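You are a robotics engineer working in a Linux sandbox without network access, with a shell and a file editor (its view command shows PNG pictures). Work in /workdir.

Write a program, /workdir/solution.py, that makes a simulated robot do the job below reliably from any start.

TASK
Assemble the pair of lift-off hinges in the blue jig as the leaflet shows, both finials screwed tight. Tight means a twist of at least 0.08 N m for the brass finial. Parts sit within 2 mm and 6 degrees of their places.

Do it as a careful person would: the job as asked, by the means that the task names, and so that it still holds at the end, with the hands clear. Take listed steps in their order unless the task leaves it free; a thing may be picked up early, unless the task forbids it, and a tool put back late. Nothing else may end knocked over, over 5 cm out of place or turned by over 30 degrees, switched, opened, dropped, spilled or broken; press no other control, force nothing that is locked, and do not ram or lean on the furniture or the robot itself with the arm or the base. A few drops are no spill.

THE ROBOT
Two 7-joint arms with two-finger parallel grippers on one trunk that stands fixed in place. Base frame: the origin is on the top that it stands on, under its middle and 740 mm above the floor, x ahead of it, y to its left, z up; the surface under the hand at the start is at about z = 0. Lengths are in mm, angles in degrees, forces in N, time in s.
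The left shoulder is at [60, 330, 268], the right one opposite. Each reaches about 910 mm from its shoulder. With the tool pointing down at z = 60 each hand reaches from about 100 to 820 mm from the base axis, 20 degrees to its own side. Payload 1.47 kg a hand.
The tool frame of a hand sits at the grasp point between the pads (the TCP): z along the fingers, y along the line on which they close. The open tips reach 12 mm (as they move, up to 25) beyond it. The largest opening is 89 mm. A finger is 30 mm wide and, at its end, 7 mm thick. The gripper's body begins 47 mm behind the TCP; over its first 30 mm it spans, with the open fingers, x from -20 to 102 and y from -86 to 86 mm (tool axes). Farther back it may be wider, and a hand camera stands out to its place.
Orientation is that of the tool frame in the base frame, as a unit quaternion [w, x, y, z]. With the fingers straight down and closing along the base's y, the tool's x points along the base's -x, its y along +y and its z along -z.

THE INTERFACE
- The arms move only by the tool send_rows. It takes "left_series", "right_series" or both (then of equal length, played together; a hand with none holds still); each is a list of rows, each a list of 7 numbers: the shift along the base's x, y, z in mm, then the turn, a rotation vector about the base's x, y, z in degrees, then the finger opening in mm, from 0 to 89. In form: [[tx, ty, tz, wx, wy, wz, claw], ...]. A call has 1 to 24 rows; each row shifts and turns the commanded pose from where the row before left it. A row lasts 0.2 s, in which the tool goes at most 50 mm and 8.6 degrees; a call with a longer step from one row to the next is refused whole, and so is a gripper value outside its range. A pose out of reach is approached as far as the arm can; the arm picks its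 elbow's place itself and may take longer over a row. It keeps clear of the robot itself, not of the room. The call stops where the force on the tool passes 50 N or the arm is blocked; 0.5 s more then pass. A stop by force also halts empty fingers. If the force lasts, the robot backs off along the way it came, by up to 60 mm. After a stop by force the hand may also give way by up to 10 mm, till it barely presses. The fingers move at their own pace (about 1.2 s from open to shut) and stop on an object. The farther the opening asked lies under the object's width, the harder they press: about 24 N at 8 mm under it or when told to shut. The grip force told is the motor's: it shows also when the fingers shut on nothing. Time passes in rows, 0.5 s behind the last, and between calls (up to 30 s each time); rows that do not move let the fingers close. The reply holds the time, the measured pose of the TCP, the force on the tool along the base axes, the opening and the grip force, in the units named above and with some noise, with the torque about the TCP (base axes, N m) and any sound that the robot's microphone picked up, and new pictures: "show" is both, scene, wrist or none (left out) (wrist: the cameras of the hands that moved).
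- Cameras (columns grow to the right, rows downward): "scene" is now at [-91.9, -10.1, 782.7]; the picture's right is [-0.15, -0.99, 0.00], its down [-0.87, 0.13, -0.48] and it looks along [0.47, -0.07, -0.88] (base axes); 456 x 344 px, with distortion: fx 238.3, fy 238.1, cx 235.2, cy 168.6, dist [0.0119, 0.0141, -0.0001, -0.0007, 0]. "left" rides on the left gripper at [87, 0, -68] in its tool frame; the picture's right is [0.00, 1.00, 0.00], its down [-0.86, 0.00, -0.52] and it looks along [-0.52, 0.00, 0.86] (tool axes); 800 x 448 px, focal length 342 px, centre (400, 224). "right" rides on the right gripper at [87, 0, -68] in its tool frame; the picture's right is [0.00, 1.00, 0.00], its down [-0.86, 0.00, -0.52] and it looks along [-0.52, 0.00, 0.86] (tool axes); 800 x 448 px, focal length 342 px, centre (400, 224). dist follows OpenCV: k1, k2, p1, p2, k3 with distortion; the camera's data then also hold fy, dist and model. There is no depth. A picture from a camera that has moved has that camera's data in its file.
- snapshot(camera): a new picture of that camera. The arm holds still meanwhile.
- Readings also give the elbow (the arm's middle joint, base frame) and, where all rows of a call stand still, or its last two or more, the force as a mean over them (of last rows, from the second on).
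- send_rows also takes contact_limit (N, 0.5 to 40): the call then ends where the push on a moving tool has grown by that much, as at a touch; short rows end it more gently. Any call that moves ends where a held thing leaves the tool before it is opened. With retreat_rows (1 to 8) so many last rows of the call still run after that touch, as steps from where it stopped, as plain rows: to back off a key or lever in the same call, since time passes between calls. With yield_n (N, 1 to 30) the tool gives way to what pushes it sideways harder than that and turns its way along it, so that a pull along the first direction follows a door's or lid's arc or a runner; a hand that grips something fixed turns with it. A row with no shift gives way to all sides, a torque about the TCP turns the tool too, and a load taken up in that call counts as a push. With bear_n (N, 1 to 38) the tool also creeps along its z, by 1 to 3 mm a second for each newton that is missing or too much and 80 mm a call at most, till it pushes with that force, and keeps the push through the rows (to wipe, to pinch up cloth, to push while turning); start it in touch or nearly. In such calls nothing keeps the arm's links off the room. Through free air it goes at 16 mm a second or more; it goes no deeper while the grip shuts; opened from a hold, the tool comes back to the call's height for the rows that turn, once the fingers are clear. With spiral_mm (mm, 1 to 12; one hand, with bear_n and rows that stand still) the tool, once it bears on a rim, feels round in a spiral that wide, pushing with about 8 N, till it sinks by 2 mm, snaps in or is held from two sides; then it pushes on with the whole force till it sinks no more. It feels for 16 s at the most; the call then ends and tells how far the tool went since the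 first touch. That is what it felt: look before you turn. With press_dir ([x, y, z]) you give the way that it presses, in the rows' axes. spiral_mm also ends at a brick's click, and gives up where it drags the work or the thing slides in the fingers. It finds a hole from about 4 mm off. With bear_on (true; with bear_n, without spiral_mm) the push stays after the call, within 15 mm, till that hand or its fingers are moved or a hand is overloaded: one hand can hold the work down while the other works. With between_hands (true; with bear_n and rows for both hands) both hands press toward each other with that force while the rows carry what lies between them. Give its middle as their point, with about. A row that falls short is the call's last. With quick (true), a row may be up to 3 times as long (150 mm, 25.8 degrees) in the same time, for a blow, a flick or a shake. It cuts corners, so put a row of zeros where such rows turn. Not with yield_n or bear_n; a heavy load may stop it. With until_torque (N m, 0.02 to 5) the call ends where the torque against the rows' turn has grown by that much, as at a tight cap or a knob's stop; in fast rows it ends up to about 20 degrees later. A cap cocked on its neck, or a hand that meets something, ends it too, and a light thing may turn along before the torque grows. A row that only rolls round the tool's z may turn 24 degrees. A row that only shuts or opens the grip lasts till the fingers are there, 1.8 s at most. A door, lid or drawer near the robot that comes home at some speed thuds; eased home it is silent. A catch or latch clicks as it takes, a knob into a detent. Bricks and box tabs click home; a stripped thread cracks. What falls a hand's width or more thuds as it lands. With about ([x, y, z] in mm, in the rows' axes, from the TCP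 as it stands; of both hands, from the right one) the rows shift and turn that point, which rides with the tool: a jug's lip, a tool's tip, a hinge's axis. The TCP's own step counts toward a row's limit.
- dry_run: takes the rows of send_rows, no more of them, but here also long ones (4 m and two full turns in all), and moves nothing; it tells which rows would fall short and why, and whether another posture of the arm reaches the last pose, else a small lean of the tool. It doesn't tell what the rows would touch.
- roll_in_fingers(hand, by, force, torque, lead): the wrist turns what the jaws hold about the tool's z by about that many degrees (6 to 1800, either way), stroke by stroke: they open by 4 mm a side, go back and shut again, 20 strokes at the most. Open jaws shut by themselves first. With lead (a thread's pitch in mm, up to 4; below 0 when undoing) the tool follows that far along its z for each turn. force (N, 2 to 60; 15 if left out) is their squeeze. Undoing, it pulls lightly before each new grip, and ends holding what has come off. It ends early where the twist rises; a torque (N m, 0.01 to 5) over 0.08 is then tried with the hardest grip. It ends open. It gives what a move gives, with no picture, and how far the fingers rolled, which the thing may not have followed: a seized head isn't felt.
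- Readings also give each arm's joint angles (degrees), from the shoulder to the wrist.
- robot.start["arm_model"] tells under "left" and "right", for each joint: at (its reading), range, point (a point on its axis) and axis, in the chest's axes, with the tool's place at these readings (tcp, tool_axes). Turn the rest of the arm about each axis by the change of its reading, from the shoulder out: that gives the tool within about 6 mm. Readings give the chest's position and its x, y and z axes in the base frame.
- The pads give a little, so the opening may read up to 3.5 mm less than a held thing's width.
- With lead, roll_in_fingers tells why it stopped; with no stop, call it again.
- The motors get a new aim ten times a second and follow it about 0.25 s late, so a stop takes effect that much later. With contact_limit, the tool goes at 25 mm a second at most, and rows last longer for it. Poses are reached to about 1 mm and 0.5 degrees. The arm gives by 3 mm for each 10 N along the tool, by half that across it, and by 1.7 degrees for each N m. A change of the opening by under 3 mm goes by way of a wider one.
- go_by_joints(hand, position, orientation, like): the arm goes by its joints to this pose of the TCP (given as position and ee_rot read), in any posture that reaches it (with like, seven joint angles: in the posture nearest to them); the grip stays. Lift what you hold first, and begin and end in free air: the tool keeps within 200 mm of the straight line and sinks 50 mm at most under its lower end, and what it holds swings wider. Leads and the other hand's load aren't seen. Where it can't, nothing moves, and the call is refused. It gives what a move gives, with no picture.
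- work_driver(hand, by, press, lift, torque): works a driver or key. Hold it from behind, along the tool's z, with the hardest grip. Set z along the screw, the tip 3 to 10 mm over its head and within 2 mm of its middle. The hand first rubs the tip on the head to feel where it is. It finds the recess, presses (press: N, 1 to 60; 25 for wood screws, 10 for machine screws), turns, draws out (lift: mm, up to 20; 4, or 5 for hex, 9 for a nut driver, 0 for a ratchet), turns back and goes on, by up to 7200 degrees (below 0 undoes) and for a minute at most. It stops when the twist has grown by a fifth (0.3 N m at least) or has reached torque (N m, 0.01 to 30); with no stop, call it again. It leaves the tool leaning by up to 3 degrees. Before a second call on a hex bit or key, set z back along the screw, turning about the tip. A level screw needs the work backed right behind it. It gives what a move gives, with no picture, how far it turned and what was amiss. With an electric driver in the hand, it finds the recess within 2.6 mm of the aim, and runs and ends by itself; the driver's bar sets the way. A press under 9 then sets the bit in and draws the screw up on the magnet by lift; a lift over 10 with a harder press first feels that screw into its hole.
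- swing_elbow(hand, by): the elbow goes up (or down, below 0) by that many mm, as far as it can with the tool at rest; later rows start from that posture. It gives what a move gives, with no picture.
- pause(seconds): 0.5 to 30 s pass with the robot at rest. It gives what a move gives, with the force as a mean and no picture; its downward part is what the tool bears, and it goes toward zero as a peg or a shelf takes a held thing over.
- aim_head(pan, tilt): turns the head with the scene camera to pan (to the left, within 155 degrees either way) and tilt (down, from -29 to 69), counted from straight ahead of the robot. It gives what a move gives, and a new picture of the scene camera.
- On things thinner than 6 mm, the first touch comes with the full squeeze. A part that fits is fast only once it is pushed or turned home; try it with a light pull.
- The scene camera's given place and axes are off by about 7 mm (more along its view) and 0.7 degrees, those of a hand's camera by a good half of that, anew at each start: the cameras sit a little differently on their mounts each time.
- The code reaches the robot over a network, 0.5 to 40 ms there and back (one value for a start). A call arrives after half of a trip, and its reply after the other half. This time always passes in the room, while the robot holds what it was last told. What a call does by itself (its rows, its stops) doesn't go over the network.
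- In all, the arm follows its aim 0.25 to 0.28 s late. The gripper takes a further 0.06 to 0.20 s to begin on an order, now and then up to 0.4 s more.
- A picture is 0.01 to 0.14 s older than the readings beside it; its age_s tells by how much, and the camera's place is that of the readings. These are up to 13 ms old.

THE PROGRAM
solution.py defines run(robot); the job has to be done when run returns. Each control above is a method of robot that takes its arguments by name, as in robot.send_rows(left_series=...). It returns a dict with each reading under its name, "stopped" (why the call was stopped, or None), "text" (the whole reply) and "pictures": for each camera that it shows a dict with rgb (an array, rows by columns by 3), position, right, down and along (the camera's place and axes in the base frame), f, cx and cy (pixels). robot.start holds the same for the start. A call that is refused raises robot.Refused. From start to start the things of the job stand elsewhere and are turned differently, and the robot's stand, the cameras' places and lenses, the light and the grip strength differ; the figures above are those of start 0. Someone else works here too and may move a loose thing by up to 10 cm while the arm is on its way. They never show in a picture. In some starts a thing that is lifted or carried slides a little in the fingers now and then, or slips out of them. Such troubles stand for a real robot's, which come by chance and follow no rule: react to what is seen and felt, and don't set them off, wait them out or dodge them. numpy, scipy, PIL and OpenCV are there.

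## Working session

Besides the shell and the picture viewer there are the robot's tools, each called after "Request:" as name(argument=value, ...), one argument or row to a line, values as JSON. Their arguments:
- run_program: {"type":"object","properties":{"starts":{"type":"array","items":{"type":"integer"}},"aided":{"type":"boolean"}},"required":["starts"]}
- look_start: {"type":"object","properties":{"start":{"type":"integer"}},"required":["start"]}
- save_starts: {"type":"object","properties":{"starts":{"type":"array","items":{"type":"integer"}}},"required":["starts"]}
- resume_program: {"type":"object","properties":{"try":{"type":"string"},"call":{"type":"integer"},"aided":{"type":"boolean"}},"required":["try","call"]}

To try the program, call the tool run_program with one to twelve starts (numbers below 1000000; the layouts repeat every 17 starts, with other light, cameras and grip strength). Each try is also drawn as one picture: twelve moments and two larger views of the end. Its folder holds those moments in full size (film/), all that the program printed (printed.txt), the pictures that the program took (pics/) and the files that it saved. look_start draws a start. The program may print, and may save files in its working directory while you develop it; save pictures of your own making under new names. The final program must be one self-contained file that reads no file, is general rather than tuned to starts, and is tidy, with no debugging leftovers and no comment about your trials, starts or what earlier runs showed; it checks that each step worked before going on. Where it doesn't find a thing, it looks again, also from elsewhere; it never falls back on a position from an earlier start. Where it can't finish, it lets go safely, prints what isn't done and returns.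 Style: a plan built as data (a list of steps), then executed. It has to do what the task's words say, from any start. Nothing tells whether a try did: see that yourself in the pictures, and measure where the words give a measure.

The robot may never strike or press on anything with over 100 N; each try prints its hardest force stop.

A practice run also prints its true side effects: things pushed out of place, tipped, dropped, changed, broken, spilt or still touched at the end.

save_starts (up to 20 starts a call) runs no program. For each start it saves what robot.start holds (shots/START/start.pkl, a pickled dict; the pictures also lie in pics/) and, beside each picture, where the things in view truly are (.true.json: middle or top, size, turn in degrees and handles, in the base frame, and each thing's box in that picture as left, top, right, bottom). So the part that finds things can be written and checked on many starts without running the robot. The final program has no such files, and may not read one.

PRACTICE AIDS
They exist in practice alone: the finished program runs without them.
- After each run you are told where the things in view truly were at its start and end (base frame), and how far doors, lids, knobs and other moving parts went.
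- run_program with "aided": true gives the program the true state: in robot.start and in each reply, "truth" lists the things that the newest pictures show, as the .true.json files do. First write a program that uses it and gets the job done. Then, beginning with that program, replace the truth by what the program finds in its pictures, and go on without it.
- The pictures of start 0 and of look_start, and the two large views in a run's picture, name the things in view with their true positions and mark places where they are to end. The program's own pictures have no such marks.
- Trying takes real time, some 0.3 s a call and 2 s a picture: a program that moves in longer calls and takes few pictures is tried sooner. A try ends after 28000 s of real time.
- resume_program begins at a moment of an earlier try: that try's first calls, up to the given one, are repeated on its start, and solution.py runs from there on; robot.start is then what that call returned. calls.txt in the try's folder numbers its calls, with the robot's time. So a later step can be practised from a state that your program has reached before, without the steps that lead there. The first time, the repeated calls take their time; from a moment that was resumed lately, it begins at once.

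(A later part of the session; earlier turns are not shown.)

View /workdir/runs/041_start107/film.png

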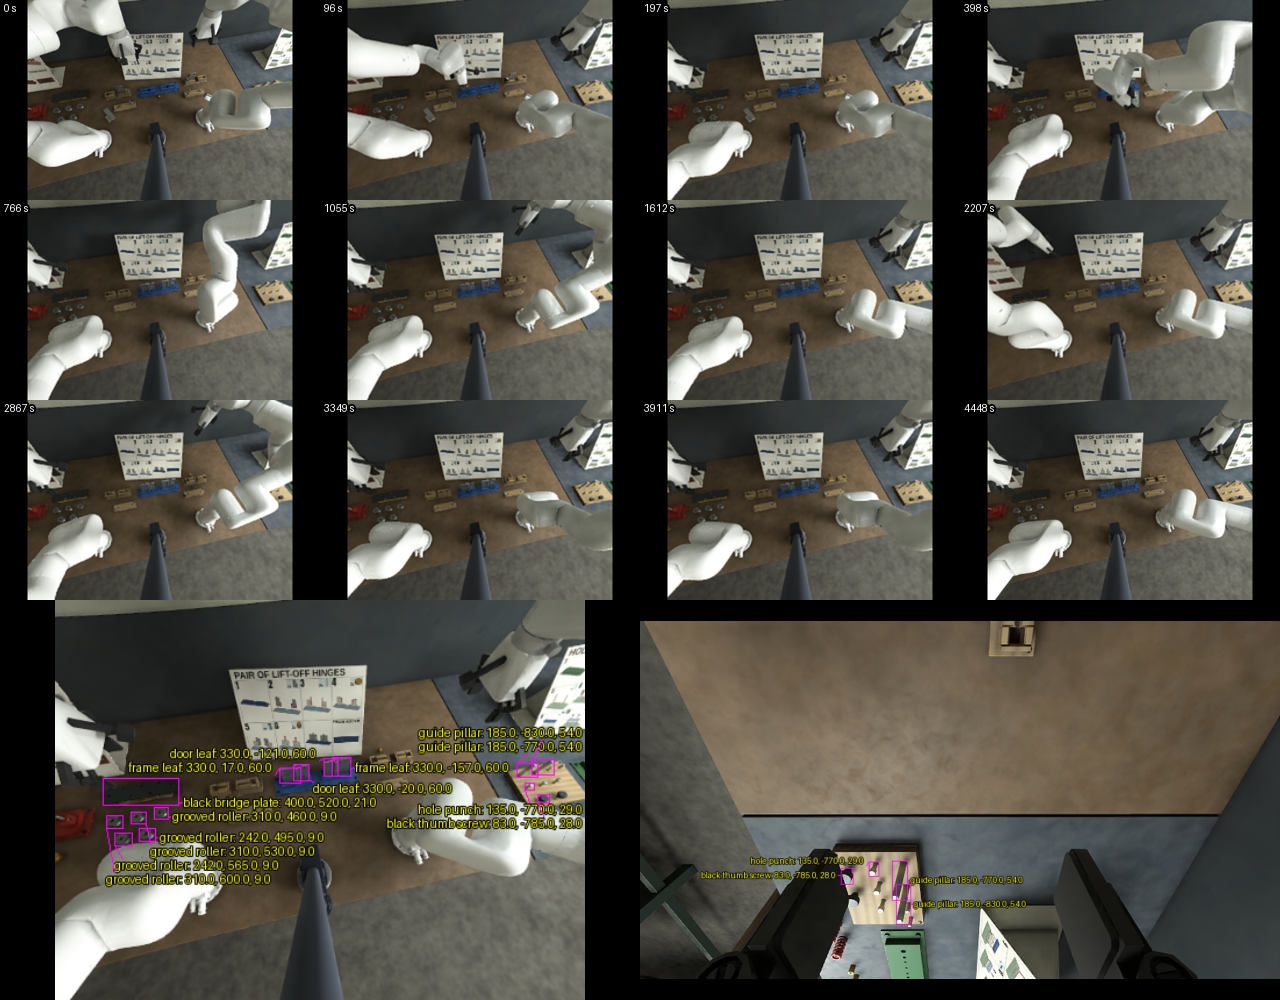

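View /workdir/runs/041_start105/film.png

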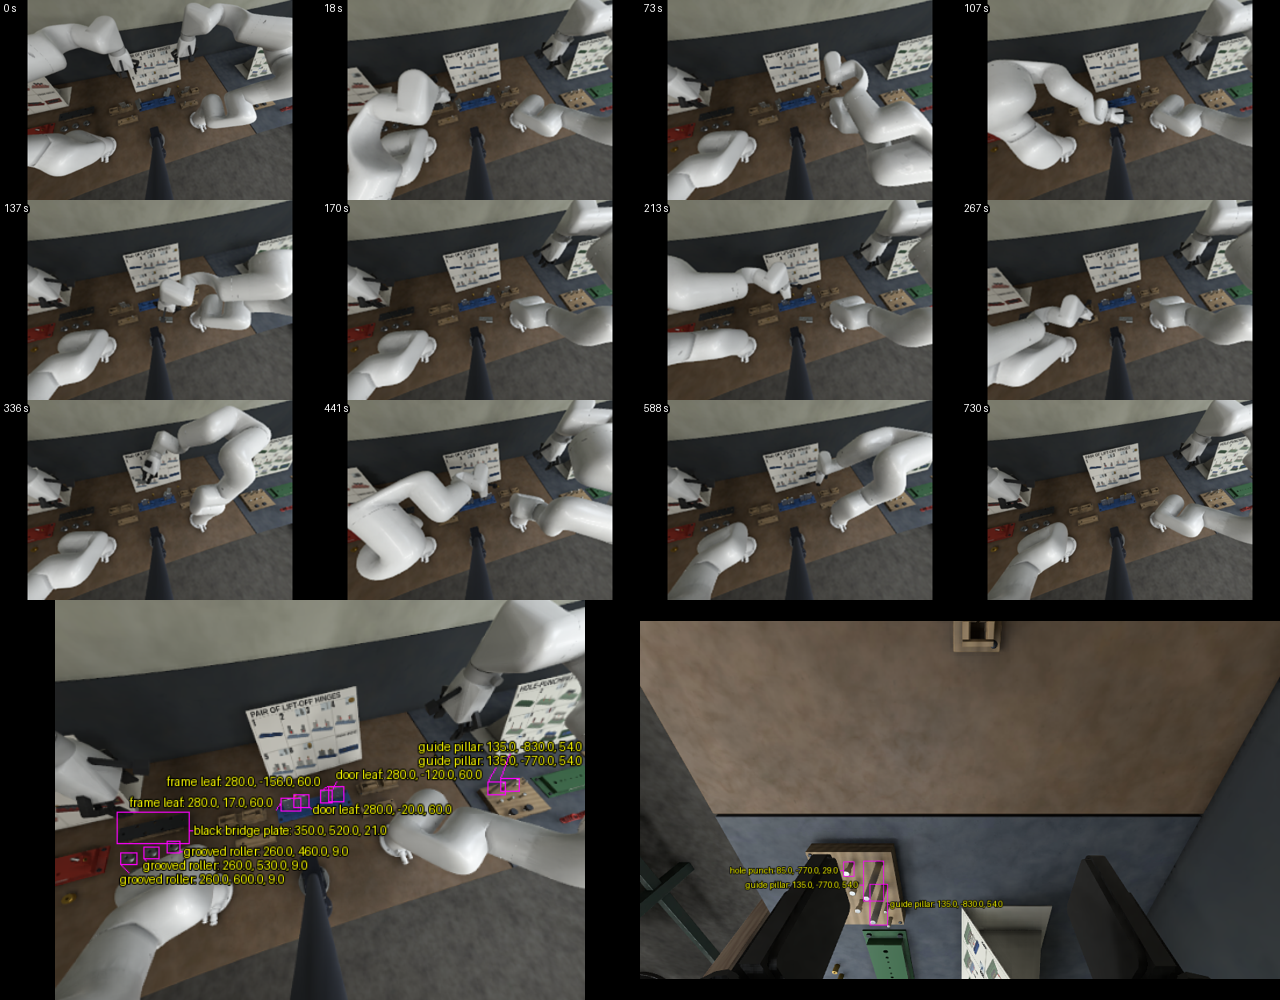

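```bash
cd /workdir && cat src/80_job.py
```

```text
# ---------------------------------------------------------------- handling the parts

TIGHT = 0.12                                    # N m, with a margin over the twist that is asked for
DETOUR = {FIT: 0, PASS: 3, STAND: 6, SHIFT: 10, PUSH: 12}
IN_FINGERS = (3, 0.1, 0.05, 0.1, 0.05, 0.1)     # the slack of a part that has not slid, in the tool's axes
SLID = (1.5, 0.3, 5, 1, 10, 1)                  # the same for one that has: it sinks and tips
TRIES = 14                                      # for each step


def pads(width):
    """The middle of the pads' ends, in the tool's axes."""
    return Pose(None, (0, 0, tip_reach(width) - 8))


def settled(planned, seen, width):
    """A hold as shutting fingers leave it: centred and squared by them, and otherwise as seen."""
    slide = pads(width).step_to(seen @ planned.inv() @ pads(width)) * (1, 0, 1, 0, 1, 0)
    return pads(width).nudged(slide) @ pads(width).inv() @ planned


class Job:
    def __init__(self, robot):
        self.robot, self.bench = robot, Bench()
        self.crew, self.stuck = Crew(robot, self.bench), False

    # Taking hold

    def station_poses(self, arm, part, hold):
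        """The tool's poses that put a part so held in its place, the fingers astride the plates; the best first."""
        holds = [hold] if "leaf" in part.kind else [Pose(axes_from(hold.R[:, 2], x), hold.p) for x in (Y, -Y)]
        return sorted((part.goal @ hold.inv() for hold in holds), key=arm.strain)

    def ways_to_take(self, part, grasps, others):
        """The ranks, arms and grasps that there is room for; the best first."""
        options, ways = [], []
        for grasp in grasps:
            rank = DETOUR[grasp.use] + 4 * part.fumbles[grasp.use] + grasp.cost + 0.4 * part.failures * RANDOM.random()
            ranks = [(rank + arm.strain(grasp.tool) + norm(arm.wrist(grasp.tool)) / 500
                      + (grasp.use == FIT and arm.strain(self.station_poses(arm, part, grasp.hold)[0])), arm)
                     for arm in self.crew.arms]
            options.append((min(rank for rank, _ in ranks), ranks, grasp))
        for _, ranks, grasp in sorted(options, key=lambda option: option[0]):
            room = len(ways) < 60 and grasp.room(part, others)
            ways += [(rank + 5 / room, arm, grasp) for rank, arm in ranks if room]
        return sorted(ways, key=lambda way: way[0])

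    def approach(self, part, worst):
        """Brings a hand over the best grasp. Returns the arm and the grasp."""
        others = self.bench.obstacles(part)
        ways = self.ways_to_take(part, [grasp for grasp in useful_grasps(part) if grasp.use <= worst], others)
        if worst == PUSH and (not ways or ways[0][0] > DETOUR[SHIFT] + 2):
            ways += self.ways_to_take(part, TightSpot(part, others, self.crew.arms).grasps(), others)
        ways.sort(key=lambda way: way[0])
        part.fumbles.update(grasp.use for _, _, grasp in ways[:1])
        for arm in self.crew.arms:
            self.crew.rise(arm)

        def options():
            for _, arm, grasp in ways:
                arm.claw = grasp.opening
                yield arm, grasp.above(HOVER), [grasp.tool], grasp

        rows, (arm, _, _, grasp) = self.crew.reach_for(options())
        arm.grip(grasp.opening)
        arm.go(rows)
        return arm, grasp

    def look_again(self, arm, part):
        """Checks from above a part that it is still there. Returns the small move that the picture adds to its pose."""
        view, known = arm.look(), self.bench.known(part)
        if view.sees(part.pose.at(part.shape.skin[0]), known).mean() < 0.4:
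            return Pose()
        seen = Search(part.kind, [view], known, part.middle).confirm(part.pose, FLAT)
        if seen.merit > 0.35 and norm(seen.middle - part.middle) < 4:
            return seen.pose @ part.pose.inv()
        if sum(part.fumbles.values()) % 3:      # the third time, the views from round about outweigh this one
            raise Trouble(f"the {part.name} is not where it was")
        return Pose()

    def take(self, part, worst=PUSH):
        """Shuts a hand on the part where it lies, or pushes it to where that can be done. Returns the arm."""
        arm, grasp = self.approach(part, worst)
        part.sure, change = False, self.look_again(arm, part)
        grasp.tool, part.pose = Pose(grasp.tool.R, change.at(grasp.tool.p)), change @ grasp.part_pose
        hand = Body("hand", hand_shape(round(grasp.width)), grasp.above(-3))
        grazing = grasp.use in (PASS, STAND, SHIFT) and hand.room([self.bench.table, *self.bench.fixtures]) < -0.5
        arm.creep(grasp.above(18), 0.8)
        arm.creep(grasp.above(6), 0.4)
        if arm.feel(grasp.above(-4 * grazing), 6, 1.5):
            if arm.pose.p[2] > grasp.tool.p[2] + 4:
                raise Trouble(f"the fingers met something on their way to the {part.name}")
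            arm.move(arm.aim.shifted(0.6 * (tip_reach(grasp.width) - tip_reach(grasp.opening)) * Z))
        if grasp.use == PUSH:
            arm.feel(arm.aim.shifted(grasp.stroke), 12, 3)
            part.pose = part.pose.shifted(arm.pose.p - grasp.tool.p)
            arm.move(arm.aim.shifted(-4 * unit(grasp.stroke)))
        else:
            self.clasp(arm, part, grasp)
        if grasp.use == FIT:
            self.check_hold(arm, [arm.look()])
        return arm

    def clasp(self, arm, part, grasp):
        arm.grip(0)
        if not max(1.5, grasp.width - 4) < arm.opening < grasp.width + 2.5:
            arm.grip(grasp.opening)
            raise Trouble(f"the fingers did not shut on the {part.name} as they should")
        arm.load, arm.use, arm.hold_width = part, grasp.use, arm.opening
        arm.hold = settled(grasp.hold, arm.pose.inv() @ part.pose, grasp.width)

    def lift(self, arm):
        """Raises the hand, and draws what it has just taken out of what that stood in."""
        if arm.feel(arm.aim.shifted(35 * Z), 20, 5):
            self.let_go(arm)
            raise Trouble("the part does not come free")

    def pick_up(self, part):
        self.lift(self.take(part))
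        part.fumbles.clear()

    def let_go(self, arm):
        arm.load = None
        arm.grip(arm.opening + 14)

    def fit_hold(self, arm, views, slack, slide=(0, 0, 0)):
        """The held part fitted to pictures, the first of them by its own hand, from a slide (x, z, tilt) on."""
        tool, (x, z, tilt) = views[0].tool, slide
        pivot = tool @ pads(arm.opening)
        slid = pivot.nudged(vec(x, 0, z, 0, tilt, 0))
        body = arm.load.moved(slid @ pivot.inv() @ tool @ arm.hold, slack, slid)
        hand = Body("hand", hand_shape(round(arm.opening), False), tool)
        fit([body], views, (6, 4, 2, 2), [hand], spacing=1.5, depth_slack=4)
        return body

    def has_slid(self, arm, view):
        return drift(arm.load.moved(view.tool @ arm.hold), view, arm.hold_view) > 0.8

    def check_hold(self, arm, views):
        """Finds how the part lies in the fingers. Its own hand's picture tells enough only if it has not slid."""
        arm.hold_view = views[0]
        if arm.load.kind == "pin" and not views[1:]:    # seen from its end, it is known better from how it was taken
            return
        best = self.fit_hold(arm, views, SLID if views[1:] else IN_FINGERS)
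        for scale in (1, 2, 3) if views[1:] else ():
            for slide in scale * np.array(list(itertools.product((0, -3, 3), (0, 3), (0, -4, 4))))[1:]:
                body = self.fit_hold(arm, views, SLID, slide)
                if body.support > best.support + 0.02:
                    best = body
            if best.support > 0.6:
                break
        if best.support > 0.4:
            arm.hold = views[0].tool.inv() @ best.pose
            arm.load.pose = arm.pose @ arm.hold

    # Turning a part upright

    def meetings(self, giver, taker):
        """Poses for both hands, and the taker's spin, at which a long part can change hands; the best first."""
        part, options = giver.load, []
        in_hand = axes_from(giver.hold.R[:, 2], Z)
        for x, swing, slope in itertools.product((300, 350), (0, 20, -20, 40, -40), (45, 30, 60)):
            R = axes_from(turn(Z, swing) @ turn(X, taker.side * (slope - 90)) @ Z, -Z) @ in_hand.T
            tool = Pose(R, vec(x, 0, 225) - R @ giver.hold.at(part.shape.middle))
            for spin in (0, 180) if "leaf" in part.kind else range(0, 360, 45):
                grip = tool_from_above(part.kind, spin)
                taking = tool @ giver.hold @ grip
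                rank = (giver.strain(tool) + taker.strain(taking) + ("leaf" in part.kind) * spin / 400
                        + taker.strain(self.station_poses(taker, part, grip.inv())[0]))
                options.append((rank + 0.2 * part.failures * RANDOM.random(), tool, taking, grip))
        for _, tool, taking, grip in sorted(options, key=lambda option: option[0]):
            hand, others = Body("hand", hand_shape(25), taking), [giver.hand.moved(tool), *self.bench.obstacles(part)]
            if self.crew.room(giver, tool) >= 15 and hand.room(others) >= 12:
                if taker.can_follow(taker.sweep([taking.nudged(vec(0, 0, -90, 0, 0, 0)), taking])):
                    yield giver, tool, [], grip

    def hand_over(self, giver):
        """The other hand takes the part by its upper end."""
        part, taker = giver.load, self.crew.other(giver)
        self.crew.park(taker)
        part.fumbles[PASS] += 1
        rows, (_, _, _, grip) = self.crew.reach_for(self.meetings(giver, taker))
        giver.go(rows)

        def behind(distance):
            return (part.pose @ grip).nudged(vec(0, 0, -distance, 0, 0, 0))

        width = FROM_ABOVE[part.kind][2]
        taker.grip(width + 21)
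        taker.go(self.crew.reach_for([(taker, behind(100), [behind(0)])])[0])
        try:
            views = [giver.look(), taker.look()]
            self.check_hold(giver, views)
            giver.grip(0)
            taker.move(behind(50), 15)
            self.check_hold(giver, [giver.look(), taker.look(), views[1]])
            giver.grip(0)
            taker.creep(behind(30), 0.8)
            taker.creep(behind(0))
            self.clasp(taker, part, Grasp(FIT, behind(0), part.pose, width, 0))
        except Trouble:
            taker.move(taker.aim.nudged(vec(0, 0, -70, 0, 0, 0)), 15)
            raise
        self.let_go(giver)
        giver.move(giver.aim.nudged(vec(0, 0, -60, 0, 0, 0)), 12)
        self.check_hold(taker, [taker.look(), giver.look()])
        self.crew.park(giver)

    def laid_down(self, arm):
        """The load, turned to rest on the table as far as the hand can lean for it, with its middle over the origin."""
        part, (_, normal, axis) = arm.load, arm.load.pose.R.T
        if arm.use in (FIT, STAND) or part.kind == "ring" or part.kind == "finial" and axis[2] > 0.9:
            righting = rotation_between(axis, Z * np.sign(axis[2] + (arm.use != SHIFT)))
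        elif "leaf" in part.kind and abs(normal[2]) < 0.9:
            righting = rotation_between(normal, Z * math.copysign(1, normal[2]))
        else:
            aslant = 0.2 * arm.pose.R[:, 0] * (axis @ arm.pose.R[:, 2]) * (abs(axis[2]) > 0.9)
            righting = rotation_between(axis, (axis + aslant) * (1, 1, 0))
        for share in (1, 0.8, 0.6, 0.4, 0.2, 0):
            R = from_rotvec(share * to_rotvec(righting)) @ part.pose.R
            if (R @ arm.hold.R.T)[2, 2] < -0.45:
                break
        pose = Pose(R, -R @ part.shape.middle)
        lowest = min(body.heights.min() for body in arm.bodies(pose @ arm.hold.inv()))
        return part.moved(pose.shifted(-lowest * Z))

    def free_places(self, arm):
        """Tool poses that set the load down on the table with room to take it again; the best first."""
        part, bench, resting = arm.load, self.bench, self.laid_down(arm)
        others = bench.obstacles(part) + bench.hinges()
        grasps = sorted(useful_grasps(resting), key=lambda grasp: DETOUR[grasp.use] + grasp.cost)
        grasps = list(itertools.islice((grasp for grasp in grasps if grasp.room(resting, [])), 3))
        spots = bench.jig.p * (1, 1, 0) + [(x, y, 0) for x in range(-150, 151, 25) for y in range(-400, 401, 25)]
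        spare = np.min([body.gap(spots + 10 * Z) for body in others], axis=0) - part.shape.length / 2
        costs = [25 / np.clip(clear, 1, 60) + norm(spot - part.middle) / 600 for spot, clear in zip(spots, spare)]
        options = []
        for i, yaw in itertools.product([i for i in np.argsort(costs)[:60] if spare[i] > 18], range(0, 360, 30)):
            move = Pose(turn(Z, yaw), spots[i])
            later = min((taker.strain(move @ grasp.tool) for grasp in grasps for taker in self.crew.arms), default=0)
            now = arm.strain(move @ resting.pose @ arm.hold.inv())
            options.append((costs[i] + now + later + 0.4 * part.failures * RANDOM.random(), move))
        for _, move in sorted(options, key=lambda option: option[0]):
            tool, body = move @ resting.pose @ arm.hold.inv(), part.moved(move @ resting.pose)
            again = (Grasp(grasp.use, move @ grasp.tool, body.pose, grasp.width, 0) for grasp in grasps)
            if Body("hand", hand_shape(round(arm.opening + 14)), tool).room(others) >= 10:
                if not grasps or any(grasp.room(body, others) > 6 for grasp in again):
                    yield arm, tool.shifted(60 * Z), [tool]

    def free_slots(self, arm):
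        """Tool poses that stand a leaf or a pin, held upright, in a holder."""
        part = arm.load
        others = [other for other in self.bench.parts.values() if other is not part]
        for side in (arm.side, -arm.side) if COLOURS[part.kind] == "steel" and arm.use == FIT else ():
            store = self.bench.parts[part.kind, side].store
            if part.moved(store).room(others) > 5:
                tool = store @ arm.hold.inv()
                yield arm, tool.shifted(60 * Z), [tool]

    def set_down(self, arm):
        part = arm.load
        rows, (_, _, (tool,)) = self.crew.reach_for(itertools.chain(self.free_slots(arm), self.free_places(arm)))
        arm.go(rows)
        if not arm.feel(tool.shifted(6 * Z), 3.5, 4):
            arm.feel(tool.shifted(-10 * Z), 2.5, 1)
        self.let_go(arm)
        arm.feel(arm.aim.shifted(35 * steepest(tool.R[:, 1])), 7, 5)
        part.sure = False

    def fetch(self, part):
        """Gets the part into a hand, held for assembly; or returns None if it turns out to be in its place."""
        for _ in range(10):
            arm = self.crew.holder(part)
            if arm is None:
                if not part.sure:
                    self.crew.find(part)
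                if self.in_place(part):
                    return None
                self.clear_station(part)
                self.pick_up(part)
            elif arm.use == FIT:
                return arm
            elif arm.use == PASS and part.fumbles[PASS] < 2:
                self.hand_over(arm)
            else:
                self.set_down(arm)
        raise Trouble(f"the {part.name} cannot be taken as assembly needs it")

    # Assembly

    def in_place(self, part):
        aside, above, angle = part.off_goal()
        return aside < 2.5 and -2.5 < above < (6 if part.kind == "finial" else 2.5) and angle < 6

    def clear_station(self, part):
        """Takes off what comes after a part and is at its station, should the part itself have left."""
        hinge = [other for other in self.bench.parts.values() if other.side == part.side]
        for later in hinge[:hinge.index(part):-1]:
            if later.off_goal()[0] < 10:
                later.done = False
                self.make_room(later)

    def carry_to_station(self, arm):
        """Brings the part over its place. Returns the tool's pose that would put it there, and the hinge's offset."""
        part, others = arm.load, self.bench.obstacles(arm.load)
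        rows, (_, _, (tool,)) = self.crew.reach_for((arm, tool.shifted((part.entry + 30) * Z), [tool])
                                                    for tool in self.station_poses(arm, part, arm.hold)
                                                    if arm.hand.moved(tool.shifted(Z)).room(others) > 0.5)
        goal = tool @ arm.hold
        arm.go(rows)
        views = [arm.look()]
        self.bench.measure_hinge(part.side, views, [part, arm.fingers])
        if part.misses or self.has_slid(arm, views[0]) or self.bench.unseen(part.side, PLAIN):
            side_view = self.crew.side_view(arm)
            arm.grip(0)
            views = [arm.look(), side_view]
        self.check_hold(arm, views)
        aside = self.bench.measure_hinge(part.side, views, [part, arm.fingers])
        self.bench.require_hinge(part.side)
        return goal @ arm.hold.inv(), aside + turn(Z, 137 * part.misses) @ X * min(0.5 * part.misses, 1.5)

    def lower(self, arm, tool, aside):
        """Lowers the part onto its place till it rests. Tells how far short of it that is."""
        part, entering = arm.load, tool.shifted(aside + arm.load.entry * Z)
        past_plate = -3 * part.side * self.bench.jig.R[:, 1] * (part.kind in ("ring", "door leaf"))
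        arm.creep(entering.shifted(17 * Z + past_plate), 0.8)
        arm.creep(entering.shifted(7 * Z + past_plate), 0.4)
        arm.creep(entering.shifted(3 * Z), 0.4)
        if part.failures < 4 and self.has_slid(arm, arm.look()):
            raise Trouble(f"the {part.name} has slid in the {arm.name} hand")
        force = 10 if "leaf" in part.kind else 5
        if part.kind == "finial":
            arm.feel(entering.shifted(-8 * Z), force, 1)
        elif not arm.feel(entering.shifted(-8 * Z), force, 2):
            arm.feel(tool.shifted(-0.5 * Z), force, 3)
        return arm.pose.p[2] - tool.p[2]

    def withdraw(self, arm):
        part = arm.load
        part.misses += 1
        self.lift(arm)
        raise Trouble(f"the {part.name} does not enter")

    def seat(self, part):
        """Puts a part in its place. One that sticks after it has entered is let go: pulling might bring others out."""
        arm = self.fetch(part)
        if arm:
            short = self.lower(arm, *self.carry_to_station(arm))
            if short > part.entry - 6:
                self.withdraw(arm)
            self.let_go(arm)
            part.sure = False
            arm.move(arm.aim.shifted(65 * Z), 15)
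            views = [arm.look()]
            goal = part.goal.shifted(self.bench.measure_hinge(part.side, views, [part]))
            search = Search(part.kind, views, self.bench.known(part), part.middle)
            seen = search.confirm(goal, (0.3, 0.3, 3, 0.1, 0.1, 1))
            part.pose = seen.pose
            if seen.merit < CONVINCING or not self.in_place(part):
                self.crew.find(part)
        if not self.in_place(part):
            raise Trouble(f"the {part.name} is not in its place")
        part.done = True

    def screw(self, part):
        arm = self.fetch(part)
        if arm:
            short = self.lower(arm, *self.carry_to_station(arm))
            if not 1 < short < 7:
                self.withdraw(arm)
        else:
            arm = self.take(part, FIT)
        arm.load, part.sure = None, False
        for _ in range(3):
            arm.read(self.robot.roll_in_fingers(hand=arm.name, by=720, lead=1.1, torque=TIGHT))
            arm.aim, arm.claw, ending = arm.pose, arm.opening, arm.stopped or ""
            if ending:
                break
        arm.move(arm.aim.shifted(45 * Z), 15)
        self.crew.find(part)
        if self.in_place(part) and part.off_goal()[1] > 2.5 and not ending:
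            arm = self.take(part, FIT)
            self.lift(arm)
            self.set_down(arm)
            raise Trouble(f"the {part.name} does not take the thread")
        if not ("rose to the torque" in ending and self.in_place(part) and part.off_goal()[1] < 2):
            raise Trouble(f"the {part.name} is not tight")
        part.done = True

    def inspect(self, side):
        """Measures the parts that show of a finished hinge, and returns them."""
        shown = [part for part in self.bench.parts.values() if part.side == side and part.kind != "pin"]
        views = self.crew.look_round(self.bench.parts["ring", side])
        for part, body in zip(shown, self.bench.fit_parts(shown, views, (1, 1, 1, 1, 1, 2))):
            part.pose = body.pose
        return shown

    def nudge(self, finial):
        """Takes a hinge by its finial to the middle of the play that it has."""
        arm = self.take(finial, FIT)
        arm.load, target = None, arm.pose.p + finial.goal.p - finial.pose.p
        for _ in range(2):
            arm.feel(arm.aim.shifted((target - arm.pose.p) * (1, 1, 0)), 5, 1)
        self.let_go(arm)
        arm.move(arm.aim.shifted(45 * Z), 15)

    def check(self, finial):
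        for allowed in (1.1, 1.4, math.inf):
            shown = self.inspect(finial.side)
            if finial.off_goal()[0] < allowed:
                break
            self.nudge(finial)
        for part in shown:
            aside, above, angle = part.off_goal()
            if part.support < FAINT or max(aside, abs(above)) > 2 or angle > 6:
                raise Trouble(f"the {part.name} is not seen in its place")

    # Preparation

    def survey(self):
        crew, bench = self.crew, self.bench
        for arm in crew.arms:
            crew.park(arm)
        scene = next((view for view in crew.scene() if bench.glimpse_jig(view)), None)
        if scene is None:
            raise Trouble("the jig is nowhere to be seen")
        views = crew.overview()
        bench.measure_fixtures(views)
        bench.measure_leaflet(views, scene)
        bench.list_parts(views)

    def in_the_way(self, part):
        """Tells whether a loose part lies against another, or where the hinges leave too little room to take it."""
        bench, hinges = self.bench, self.bench.hinges()
        later = [body for body in bench.obstacles(part) if not isinstance(body, Part) or body.kind in LOOSE] + hinges
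        rooms = (grasp.room(part, later) for _, _, grasp in self.ways_to_take(part, useful_grasps(part), later)[:10])
        neighbours = hinges + [other for other in bench.parts.values() if other is not part]
        return part.room(neighbours) < 8 or max(rooms, default=0) < 3

    def make_room(self, part):
        for _ in range(5):
            if self.crew.holder(part):
                self.set_down(self.crew.holder(part))
            if not part.sure:
                self.crew.find(part)
            if not self.in_the_way(part) or part.failures > 6 and part.room(self.bench.hinges()) > 3:
                return
            self.pick_up(part)
        raise Trouble(f"the {part.name} stays in the way")

    def leave(self):
        for arm in self.crew.arms:
            self.crew.park(arm)

    # Working through a plan

    def attempt(self, count, step, *keys):
        """Tries a step that was tried count times before, with no other part in hand. Tells whether it worked."""
        crew, parts = self.crew, [self.bench.parts[key] for key in keys]
        try:
            for arm in crew.arms * self.stuck:
                crew.park(arm)
            for arm in crew.arms:
                if arm.load and (arm.load not in parts or count % 5 == 4):
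                    self.set_down(arm)
            if count % 3 == 2 and parts and not crew.holder(parts[0]):
                self.bench.review(crew.overview())
            self.stuck = False
            getattr(self, step)(*parts)
            return True
        except (Trouble, self.robot.Refused) as trouble:
            print(f"{step}: {trouble}")
            self.stuck = isinstance(trouble, (Stuck, self.robot.Refused))
            for part in parts:
                part.sure, part.failures = False, part.failures + 1
            return False

    def execute(self, plan):
        """Does the steps in order, going back to any whose part has left its place. Returns those left undone."""
        tries, finished = collections.Counter(), set()
        while True:
            undone = [step for step in plan
                      if step not in finished or step[0] == "seat" and not self.bench.parts[step[1]].done]
            if not undone or tries[undone[0]] == TRIES:
                return undone
            if self.attempt(tries[undone[0]], *undone[0]):
                finished.add(undone[0])
            tries[undone[0]] += 1


PLAN = [("survey",)]
PLAN += [("make_room", (kind, side)) for kind in LOOSE for side in SIDES]
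PLAN += [("seat", (kind, side)) for kind in ("frame leaf", "pin", "ring", "door leaf") for side in SIDES]
PLAN += [(step, ("finial", side)) for step in ("screw", "check") for side in SIDES]


def run(robot):
    job = Job(robot)
    undone = job.execute(PLAN) + job.execute([("leave",)])
    if undone:
        print("Not done:", ", ".join(" ".join([step, *(name_of(*key) for key in keys)]) for step, *keys in undone))
```

```bash
cd /workdir && cat src/70_crew.py src/50_arm.py
```

```text
# ---------------------------------------------------------------- both arms: getting about, and looking

# The views over one half of the patch: the point looked at from the jig, the TCP's height, its yaw and its lean.
OVERVIEW = (((-40, 300), 280, 90, 25), ((-10, 130), 175, 50, 12), ((-30, 230), 170, 135, 10),
            ((-70, 200), 280, 180, 15), ((-50, 60), 260, 215, 15), ((-20, 300), 190, 255, 20))
# What is looked at, from the jig, when a part has left the patch.
OUTSKIRTS = ((300, 330, 0), (300, -300, 0), (300, -500, 0), (0, -520, 0), (-280, -500, 0),
             (-300, -140, 0), (-300, 140, 0), (-280, 430, 0), (30, 420, 0), (110, 0, 0))


def viewpoint(target, R, height):
    """The tool's pose, with these axes and at this height, from which its camera looks at target."""
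    sight, eye = R @ MOUNT.R @ vec(0, -0.15, 1), R @ MOUNT.p
    return Pose(R, target - eye + sight * (height + eye[2] - target[2]) / sight[2])


def hidden_share(part, eye, screens):
    points = part.pose.at(part.shape.skin[0][:30])
    return np.any([body.shape.hides(body.pose.local(points), body.pose.local(eye)) for body in screens], axis=0).mean()


class Crew:
    def __init__(self, robot, bench):
        self.robot, self.bench = robot, bench
        self.arms = [Arm(robot, name) for name in HANDS]

    def other(self, arm):
        return self.arms[arm is self.arms[0]]

    def holder(self, part):
        return next((arm for arm in self.arms if arm.load is part), None)

    def room(self, arm, pose, enough=15.0):
        """How far the hand and its load would stay from everything else."""
        others = [*self.bench.obstacles(arm.load), self.other(arm).hand]
        return min(body.room(others, enough) for body in arm.bodies(pose))

    def raised(self, arm, pose):
        """The pose, lifted till hand and load pass over all that stands on the table."""
        tops = [part.heights.max() for part in self.bench.parts.values() if not self.holder(part)]
        lowest = min(body.heights.min() for body in arm.bodies(pose))
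        return pose.shifted(max(max([110, *tops]) + 18 - lowest, 0) * Z)

    def route(self, arm, goal, beyond=()):
        """Rows that go up, over and down to goal, from where the arm can also reach the poses beyond; or None."""
        start, end = self.raised(arm, arm.aim), self.raised(arm, goal)
        hub, tight = vec(300, arm.side * 130, 290), ((start, self.room(arm, start)), (end, max(self.room(arm, end), 3)))

        def clear(pose):
            margin = min(10, *(room - 1 + 0.05 * norm(pose.p - near.p) for near, room in tight))
            return self.room(arm, pose, 10) >= margin

        for vias, other_way in itertools.product(([], [Pose(start.R, hub), Pose(end.R, hub)]), (False, True)):
            legs = [start, *vias, end, goal, *beyond]
            up, over, down, further = (arm.sweep(legs[:count], other_way=other_way)
                                       for count in (1, 2 + len(vias), 3 + len(vias), None))
            if all(map(clear, over[len(up):])) and arm.can_follow(further):
                return down
        return None

    def rise(self, arm):
        """Lifts the hand over everything, where its fingers can move freely."""
        above = self.raised(arm, arm.aim)
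        if above.p[2] > arm.aim.p[2] + 3:
            arm.move(above, 25)

    def ready(self, arm):
        """Lifts the hand; empty fingers open, out of the camera's sight."""
        self.rise(arm)
        if not arm.load and arm.claw < 85:
            arm.grip(89)

    def park(self, arm):
        """Takes the hand up and out to its side, and eases the arm there."""
        outward = np.clip(430 + arm.side * self.bench.jig.p[1], 380, 520)
        place = Pose(attitude(arm.side * 90), (280, arm.side * outward, 320))
        if norm(arm.aim.step_to(place)) > 30:
            self.ready(arm)
            arm.follow(self.route(arm, place) or arm.sweep([arm.aim.shifted(max(300 - arm.aim.p[2], 0) * Z)]))
        if norm(arm.aim.step_to(place)) > 30 or np.abs(np.subtract(arm.joints, EASY_JOINTS)).max() > 60:
            arm.unwind(place)

    def make_way_for(self, arm):
        if not self.other(arm).load:
            self.park(self.other(arm))

    def reach_for(self, options):
        """The rows to the first of the options (arm, goal, poses beyond, ...) that can be reached, and that option."""
        for option in itertools.islice(options, 40):
            arm, goal, beyond = option[:3]
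            self.make_way_for(arm)
            rows = self.route(arm, goal, beyond)
            if rows:
                return rows, option
        raise Stuck("no arm finds a way there")

    def scene(self):
        """Pictures of the head's camera: as it stands, and then turned to other sides."""
        yield View(self.robot.snapshot(camera="scene")["pictures"]["scene"], Calibration())
        for pan in (0, 25, -25):
            yield View(self.robot.aim_head(pan=pan, tilt=58)["pictures"]["scene"], Calibration())

    def overview(self, veer=0.0):
        views = []
        for arm in self.arms:
            self.park(self.other(arm))
            self.ready(arm)
            for (x, y), height, yaw, lean in OVERVIEW:
                target = self.bench.jig.at((x, y * arm.side, 10))
                pose = viewpoint(target, attitude((yaw - veer) * arm.side, lean), height)
                rows = self.route(arm, pose.shifted(max(200 - norm(arm.wrist(pose)[:2]), 0) * X))
                if rows:
                    arm.follow(rows)
                    views.append(arm.look())
        return views

    def look_round(self, part, distance=150):
        """Three views of the place where the part is thought to be, from different sides."""
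        target, known = part.middle, self.bench.known(part)
        arm = min(self.arms, key=lambda arm: norm(arm.wrist(Pose(DOWN, target))) + 0.1 * norm(arm.aim.p - target))
        self.make_way_for(arm)
        self.ready(arm)
        options, views = [], []
        for yaw, lean, height in itertools.product(range(0, 360, 30), (-15, 0, 20), (100, 165, 230)):
            pose = viewpoint(target, attitude(yaw, lean), height)
            eye = pose.at(MOUNT.p)
            cost = arm.strain(pose) + abs(norm(eye - target) - distance) / 120 + 2 * hidden_share(part, eye, known)
            options.append((cost, pose, eye - target))

        def rank(option):
            return option[0] + sum(max(2 - angle_between(option[2], view.camera.p - target) / 22, 0) for view in views)

        for _ in range(3):
            options.sort(key=rank)
            rows, _ = self.reach_for((arm, pose, []) for _, pose, _ in options if self.room(arm, pose) >= 15)
            arm.follow(rows)
            views.append(arm.look())
        return views

    def side_poses(self, holder):
        """Poses from which the other hand sees a held part, best along the line on which the fingers shut."""
        arm, part, options = self.other(holder), holder.load, []
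        screens = [holder.hand, *(body for body in self.bench.known(part) if body.gap(part.middle) < 120)]
        own_sight = unit(holder.pose.at(MOUNT.p) - part.middle)
        stances = itertools.product(range(0, 360, 20), (45, 60), range(0, 360, 45), (140, 180, 215))
        for bearing, slope, roll, distance in stances:
            R = turn(Z, bearing) @ turn(Y, slope) @ attitude(roll)
            pose = Pose(R, part.middle - R @ (55, 0, distance))
            cost, eye = arm.strain(pose), pose.at(MOUNT.p)
            if cost < 1.2:
                sight = unit(eye - part.middle)
                cost += 3 * hidden_share(part, eye, screens)
                cost += (sight @ own_sight) ** 2 - 0.6 * abs(sight @ holder.pose.R[:, 1])
                options.append((cost + distance / 200 + 0.2 * part.failures * RANDOM.random(), pose))
        return (pose for _, pose in sorted(options, key=lambda option: option[0]) if self.room(arm, pose) >= 15)

    def side_view(self, holder):
        arm = self.other(holder)
        self.ready(arm)
        arm.follow(self.reach_for((arm, pose, []) for pose in self.side_poses(holder))[0])
        view = arm.look()
        self.park(arm)
        return view

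    def find(self, part):
        """Looks for a part where it was last, then all over the patch, then wherever it can have rolled."""
        last = part.pose
        part.sure = (self.find_near(part, 130) or self.find_on_patch(part, 0)
                     or self.find_afar(part) or self.find_on_patch(part, 25))
        if not part.sure:
            part.pose = last
            raise Trouble(f"the {part.name} is nowhere to be seen")

    def find_on_patch(self, part, veer):
        return self.follow_up(part, self.bench.sightings(part, self.overview(veer), [part.store], part.middle, 1000))

    def find_afar(self, part):
        for spot in sorted(self.bench.jig.at(OUTSKIRTS), key=lambda spot: norm(spot - part.middle)):
            with contextlib.suppress(Stuck):
                views = self.look_round(part.moved(Pose(None, spot)), 280)
                if self.follow_up(part, self.bench.sightings(part, views, [], spot, 200)):
                    return True
        return False

    def follow_up(self, part, sightings):
        """Looks closely at the likeliest sightings, till one of them is the part."""
        for body in sightings[:3]:
            part.pose = body.pose
            if body.merit > 0.7 * CONVINCING and self.find_near(part, 40):
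                return True
        return False

    def find_near(self, part, reach):
        try:
            views, guesses = self.look_round(part), [part.pose]
        except Stuck:
            return False
        if norm((part.pose.p - part.goal.p)[:2]) < 30:
            aside = self.bench.measure_hinge(part.side, views, [part])
            guesses += [part.goal.shifted(aside + height * Z) for height in range(0, min(part.entry, 18) + 1, 4)]
        if norm((part.pose.p - part.store.p)[:2]) < 30 and not part.scatter:
            guesses += part.ways_in_store()
        return self.bench.recognise(part, views, guesses, part.middle, reach)


# ---------------------------------------------------------------- one arm

DOWN = np.diag([-1.0, 1, -1])
SHOULDER = vec(60, 330, 268)
EASY_JOINTS = [0, -35, 0, 130, 0, 85, -90]
# What a grasp is good for: assembly, a change of hands, standing a part up, moving it, or only pushing it along.
FIT, PASS, STAND, SHIFT, PUSH = range(5)


class Trouble(Exception):
    """Something did not go as planned."""


class Stuck(Trouble):
    """An arm does not get to where it should."""


def attitude(yaw, lean=0.0):
    """Tool axes with the fingers down, turned by yaw, and leaning so that they point to the camera's side."""
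    return turn(Z, yaw) @ turn(Y, lean) @ DOWN


def swing_and_twist(R):
    """Tool axes as a rotation vector that tips the fingers from the vertical, and a yaw."""
    swing = to_rotvec(rotation_between(-Z, R[:, 2]))
    level = from_rotvec(-swing) @ R @ DOWN
    return swing, math.degrees(math.atan2(level[1, 0], level[0, 0]))


class Arm:
    def __init__(self, robot, name):
        self.robot, self.name, self.side = robot, name, 1 if name == "left" else -1
        self.calibration, self.camera_gaps = Calibration(), []
        self.load, self.hold, self.use = None, None, None    # what it holds, its pose in the tool's axes, and what for
        self.hold_width, self.hold_view = None, None         # the opening and the picture when the hold was known
        self.read(robot.start)
        self.aim, self.claw = self.pose, min(self.opening, 89.0)

    def read(self, reply):
        w, x, y, z = reply[self.name + "_ee_rot"]
        self.pose = Pose(Rotation.from_quat([x, y, z, w]).as_matrix(), reply[self.name + "_position"])
        self.opening, self.joints = reply[self.name + "_width"], reply[self.name + "_joint angles"]
        self.stopped = reply["stopped"]
        if self.load:
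            self.load.pose = self.pose @ self.hold

    def wrist(self, pose):
        """Where the wrist stands from the shoulder: ahead, to the outer side, and above."""
        return pose.at((0, 0, -247)) * (1, self.side, 1) - SHOULDER

    def bearing(self, pose):
        ahead, outward, _ = self.wrist(pose)
        return math.degrees(math.atan2(-outward, ahead))

    def strain(self, pose):
        """A guess at how awkward a pose is for the arm; above 1 it may be out of reach."""
        (swing, yaw), wrist = swing_and_twist(pose.R), self.wrist(pose)
        roll = (yaw * self.side + 0.6 * self.bearing(pose) + 10) % 360 - 180
        span = norm(wrist - 76 * unit(wrist * (1, 1, 0)))
        strain = ((roll / 160) ** 4 + (norm(swing) / 90) ** 2 + max(210 - norm(wrist[:2]), 0) / 45
                  + max(-wrist[0], 0) / 80 + max(150 - span, 0) / 40 + max(span - 500, 0) / 70)
        return strain + 3 * max(strain - 1.5, 0)

    def bodies(self, pose):
        """The hand and its load with the TCP at this pose."""
        hand = Body("hand", hand_shape(round(self.opening if self.load else self.claw)), pose)
        return [hand, self.load.moved(pose @ self.hold)] if self.load else [hand]

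    @property
    def hand(self):
        return self.bodies(self.pose)[0]

    @property
    def fingers(self):
        return Body("hand", hand_shape(round(self.opening), False), self.pose)

    def sweep(self, path, step=40.0, spin=8.4, other_way=False):
        """The poses, one for each row, along a path. Wide turns go the way that the last joint has room for."""
        poses, roll = [self.aim], self.joints[6]
        for goal in path:
            start = poses[-1]
            (swing, yaw), (end_swing, end_yaw) = swing_and_twist(start.R), swing_and_twist(goal.R)
            roll += 0.6 * (self.bearing(goal) - self.bearing(start))
            twist = (end_yaw - yaw + 180) % 360 - 180
            if abs(twist) > 25:
                ways = sorted((twist, twist - math.copysign(360, twist)), key=lambda way: abs(roll + self.side * way))
                twist = ways[other_way]
            roll += self.side * twist
            count = math.ceil(max(1, norm(goal.p - start.p) / step, (norm(end_swing - swing) + abs(twist)) / spin))
            for share in np.arange(1, count + 1) / count:
                R = from_rotvec(swing + (end_swing - swing) * share) @ attitude(yaw + twist * share)
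                poses.append(Pose(R, start.p + (goal.p - start.p) * share))
        return poses[1:]

    def rows(self, poses):
        return [[*map(float, b.p - a.p), *map(float, to_rotvec(b.R @ a.R.T)), float(self.claw)]
                for a, b in zip([self.aim, *poses], poses)]

    def can_follow(self, poses):
        """The wrist may not pass over or behind the shoulder, round which the arm would wind itself."""
        if np.abs(np.diff([self.bearing(pose) for pose in (self.aim, *poses)])).max() > 45:
            return False
        corners = poses[::-math.ceil(len(poses) / 24)][::-1]
        try:
            return "every row is in reach" in self.robot.dry_run(**{self.name + "_series": self.rows(corners)})["text"]
        except self.robot.Refused:
            return False

    def follow(self, poses, **options):
        """Sends the rows. Tells whether all of them ran."""
        for first in range(0, len(poses), 24):
            start, batch = self.pose, poses[first:first + 24]
            self.read(self.robot.send_rows(**{self.name + "_series": self.rows(batch)}, **options))
            miss = self.pose.step_to(batch[-1])
            if not self.stopped and (norm(miss[:3]) > 10 or norm(miss[3:]) > 5):
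                self.stopped = f"the {self.name} arm fell short of its aim"
            self.aim = self.pose if self.stopped else batch[-1]
            if self.load:
                self.watch_load(start, near_things=bool(options))
            if self.stopped:
                return False
        return True

    def watch_load(self, start, near_things):
        """Raises Trouble if the fingers have shut further. Near other things, it may be those that they hold now."""
        part, narrower = self.load, self.opening < self.hold_width - 2.5
        if self.opening < 1.2 or "left the tool" in (self.stopped or "") or narrower and near_things:
            behind = unit(start.p - self.pose.p) * min(60, norm(start.p - self.pose.p))
            self.load, part.pose = None, part.pose.shifted(vec(*behind[:2], 10 - part.middle[2]))
            self.grip(self.hold_width + 20)
            raise Trouble(f"the {part.name} has slipped out of the {self.name} hand")
        if narrower:
            self.use, self.hold_width = SHIFT, self.opening
            raise Trouble(f"the {part.name} has turned in the {self.name} hand")

    def go(self, poses):
        if not self.follow(poses):
            raise Stuck(self.stopped)

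    def move(self, goal, step=40.0):
        self.go(self.sweep([goal], step))

    def feel(self, goal, force, step=3.0):
        """Goes slowly toward goal. Tells whether a touch ended the way."""
        return not self.follow(self.sweep([goal], step, 2.0), contact_limit=force)

    def creep(self, goal, trust=0.0):
        """A slow move through free air, after which the aim is corrected by this share of the arm's error."""
        if self.feel(goal, 7, 5):
            raise Trouble(f"the {self.name} hand met something on its way")
        self.aim = self.aim.toward(self.pose, trust)

    def unwind(self, goal):
        """Goes to a pose in free air by the joints, if it can, into the posture that leaves them most room."""
        x, y, z, w = map(float, Rotation.from_matrix(goal.R).as_quat())
        with contextlib.suppress(self.robot.Refused):
            self.read(self.robot.go_by_joints(hand=self.name, position=goal.p.tolist(), orientation=[w, x, y, z],
                                              like=EASY_JOINTS))
            self.aim = self.pose

    def grip(self, opening):
        self.claw = min(opening, 89)
        self.follow([self.aim])

    def look(self):
        view = View(self.robot.snapshot(camera=self.name)["pictures"][self.name], self.calibration, self.opening)
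        self.camera_gaps.append(self.pose.p - (view.given @ MOUNT.inv()).p)
        self.calibration.shift = np.mean(self.camera_gaps, axis=0)
        return view
```

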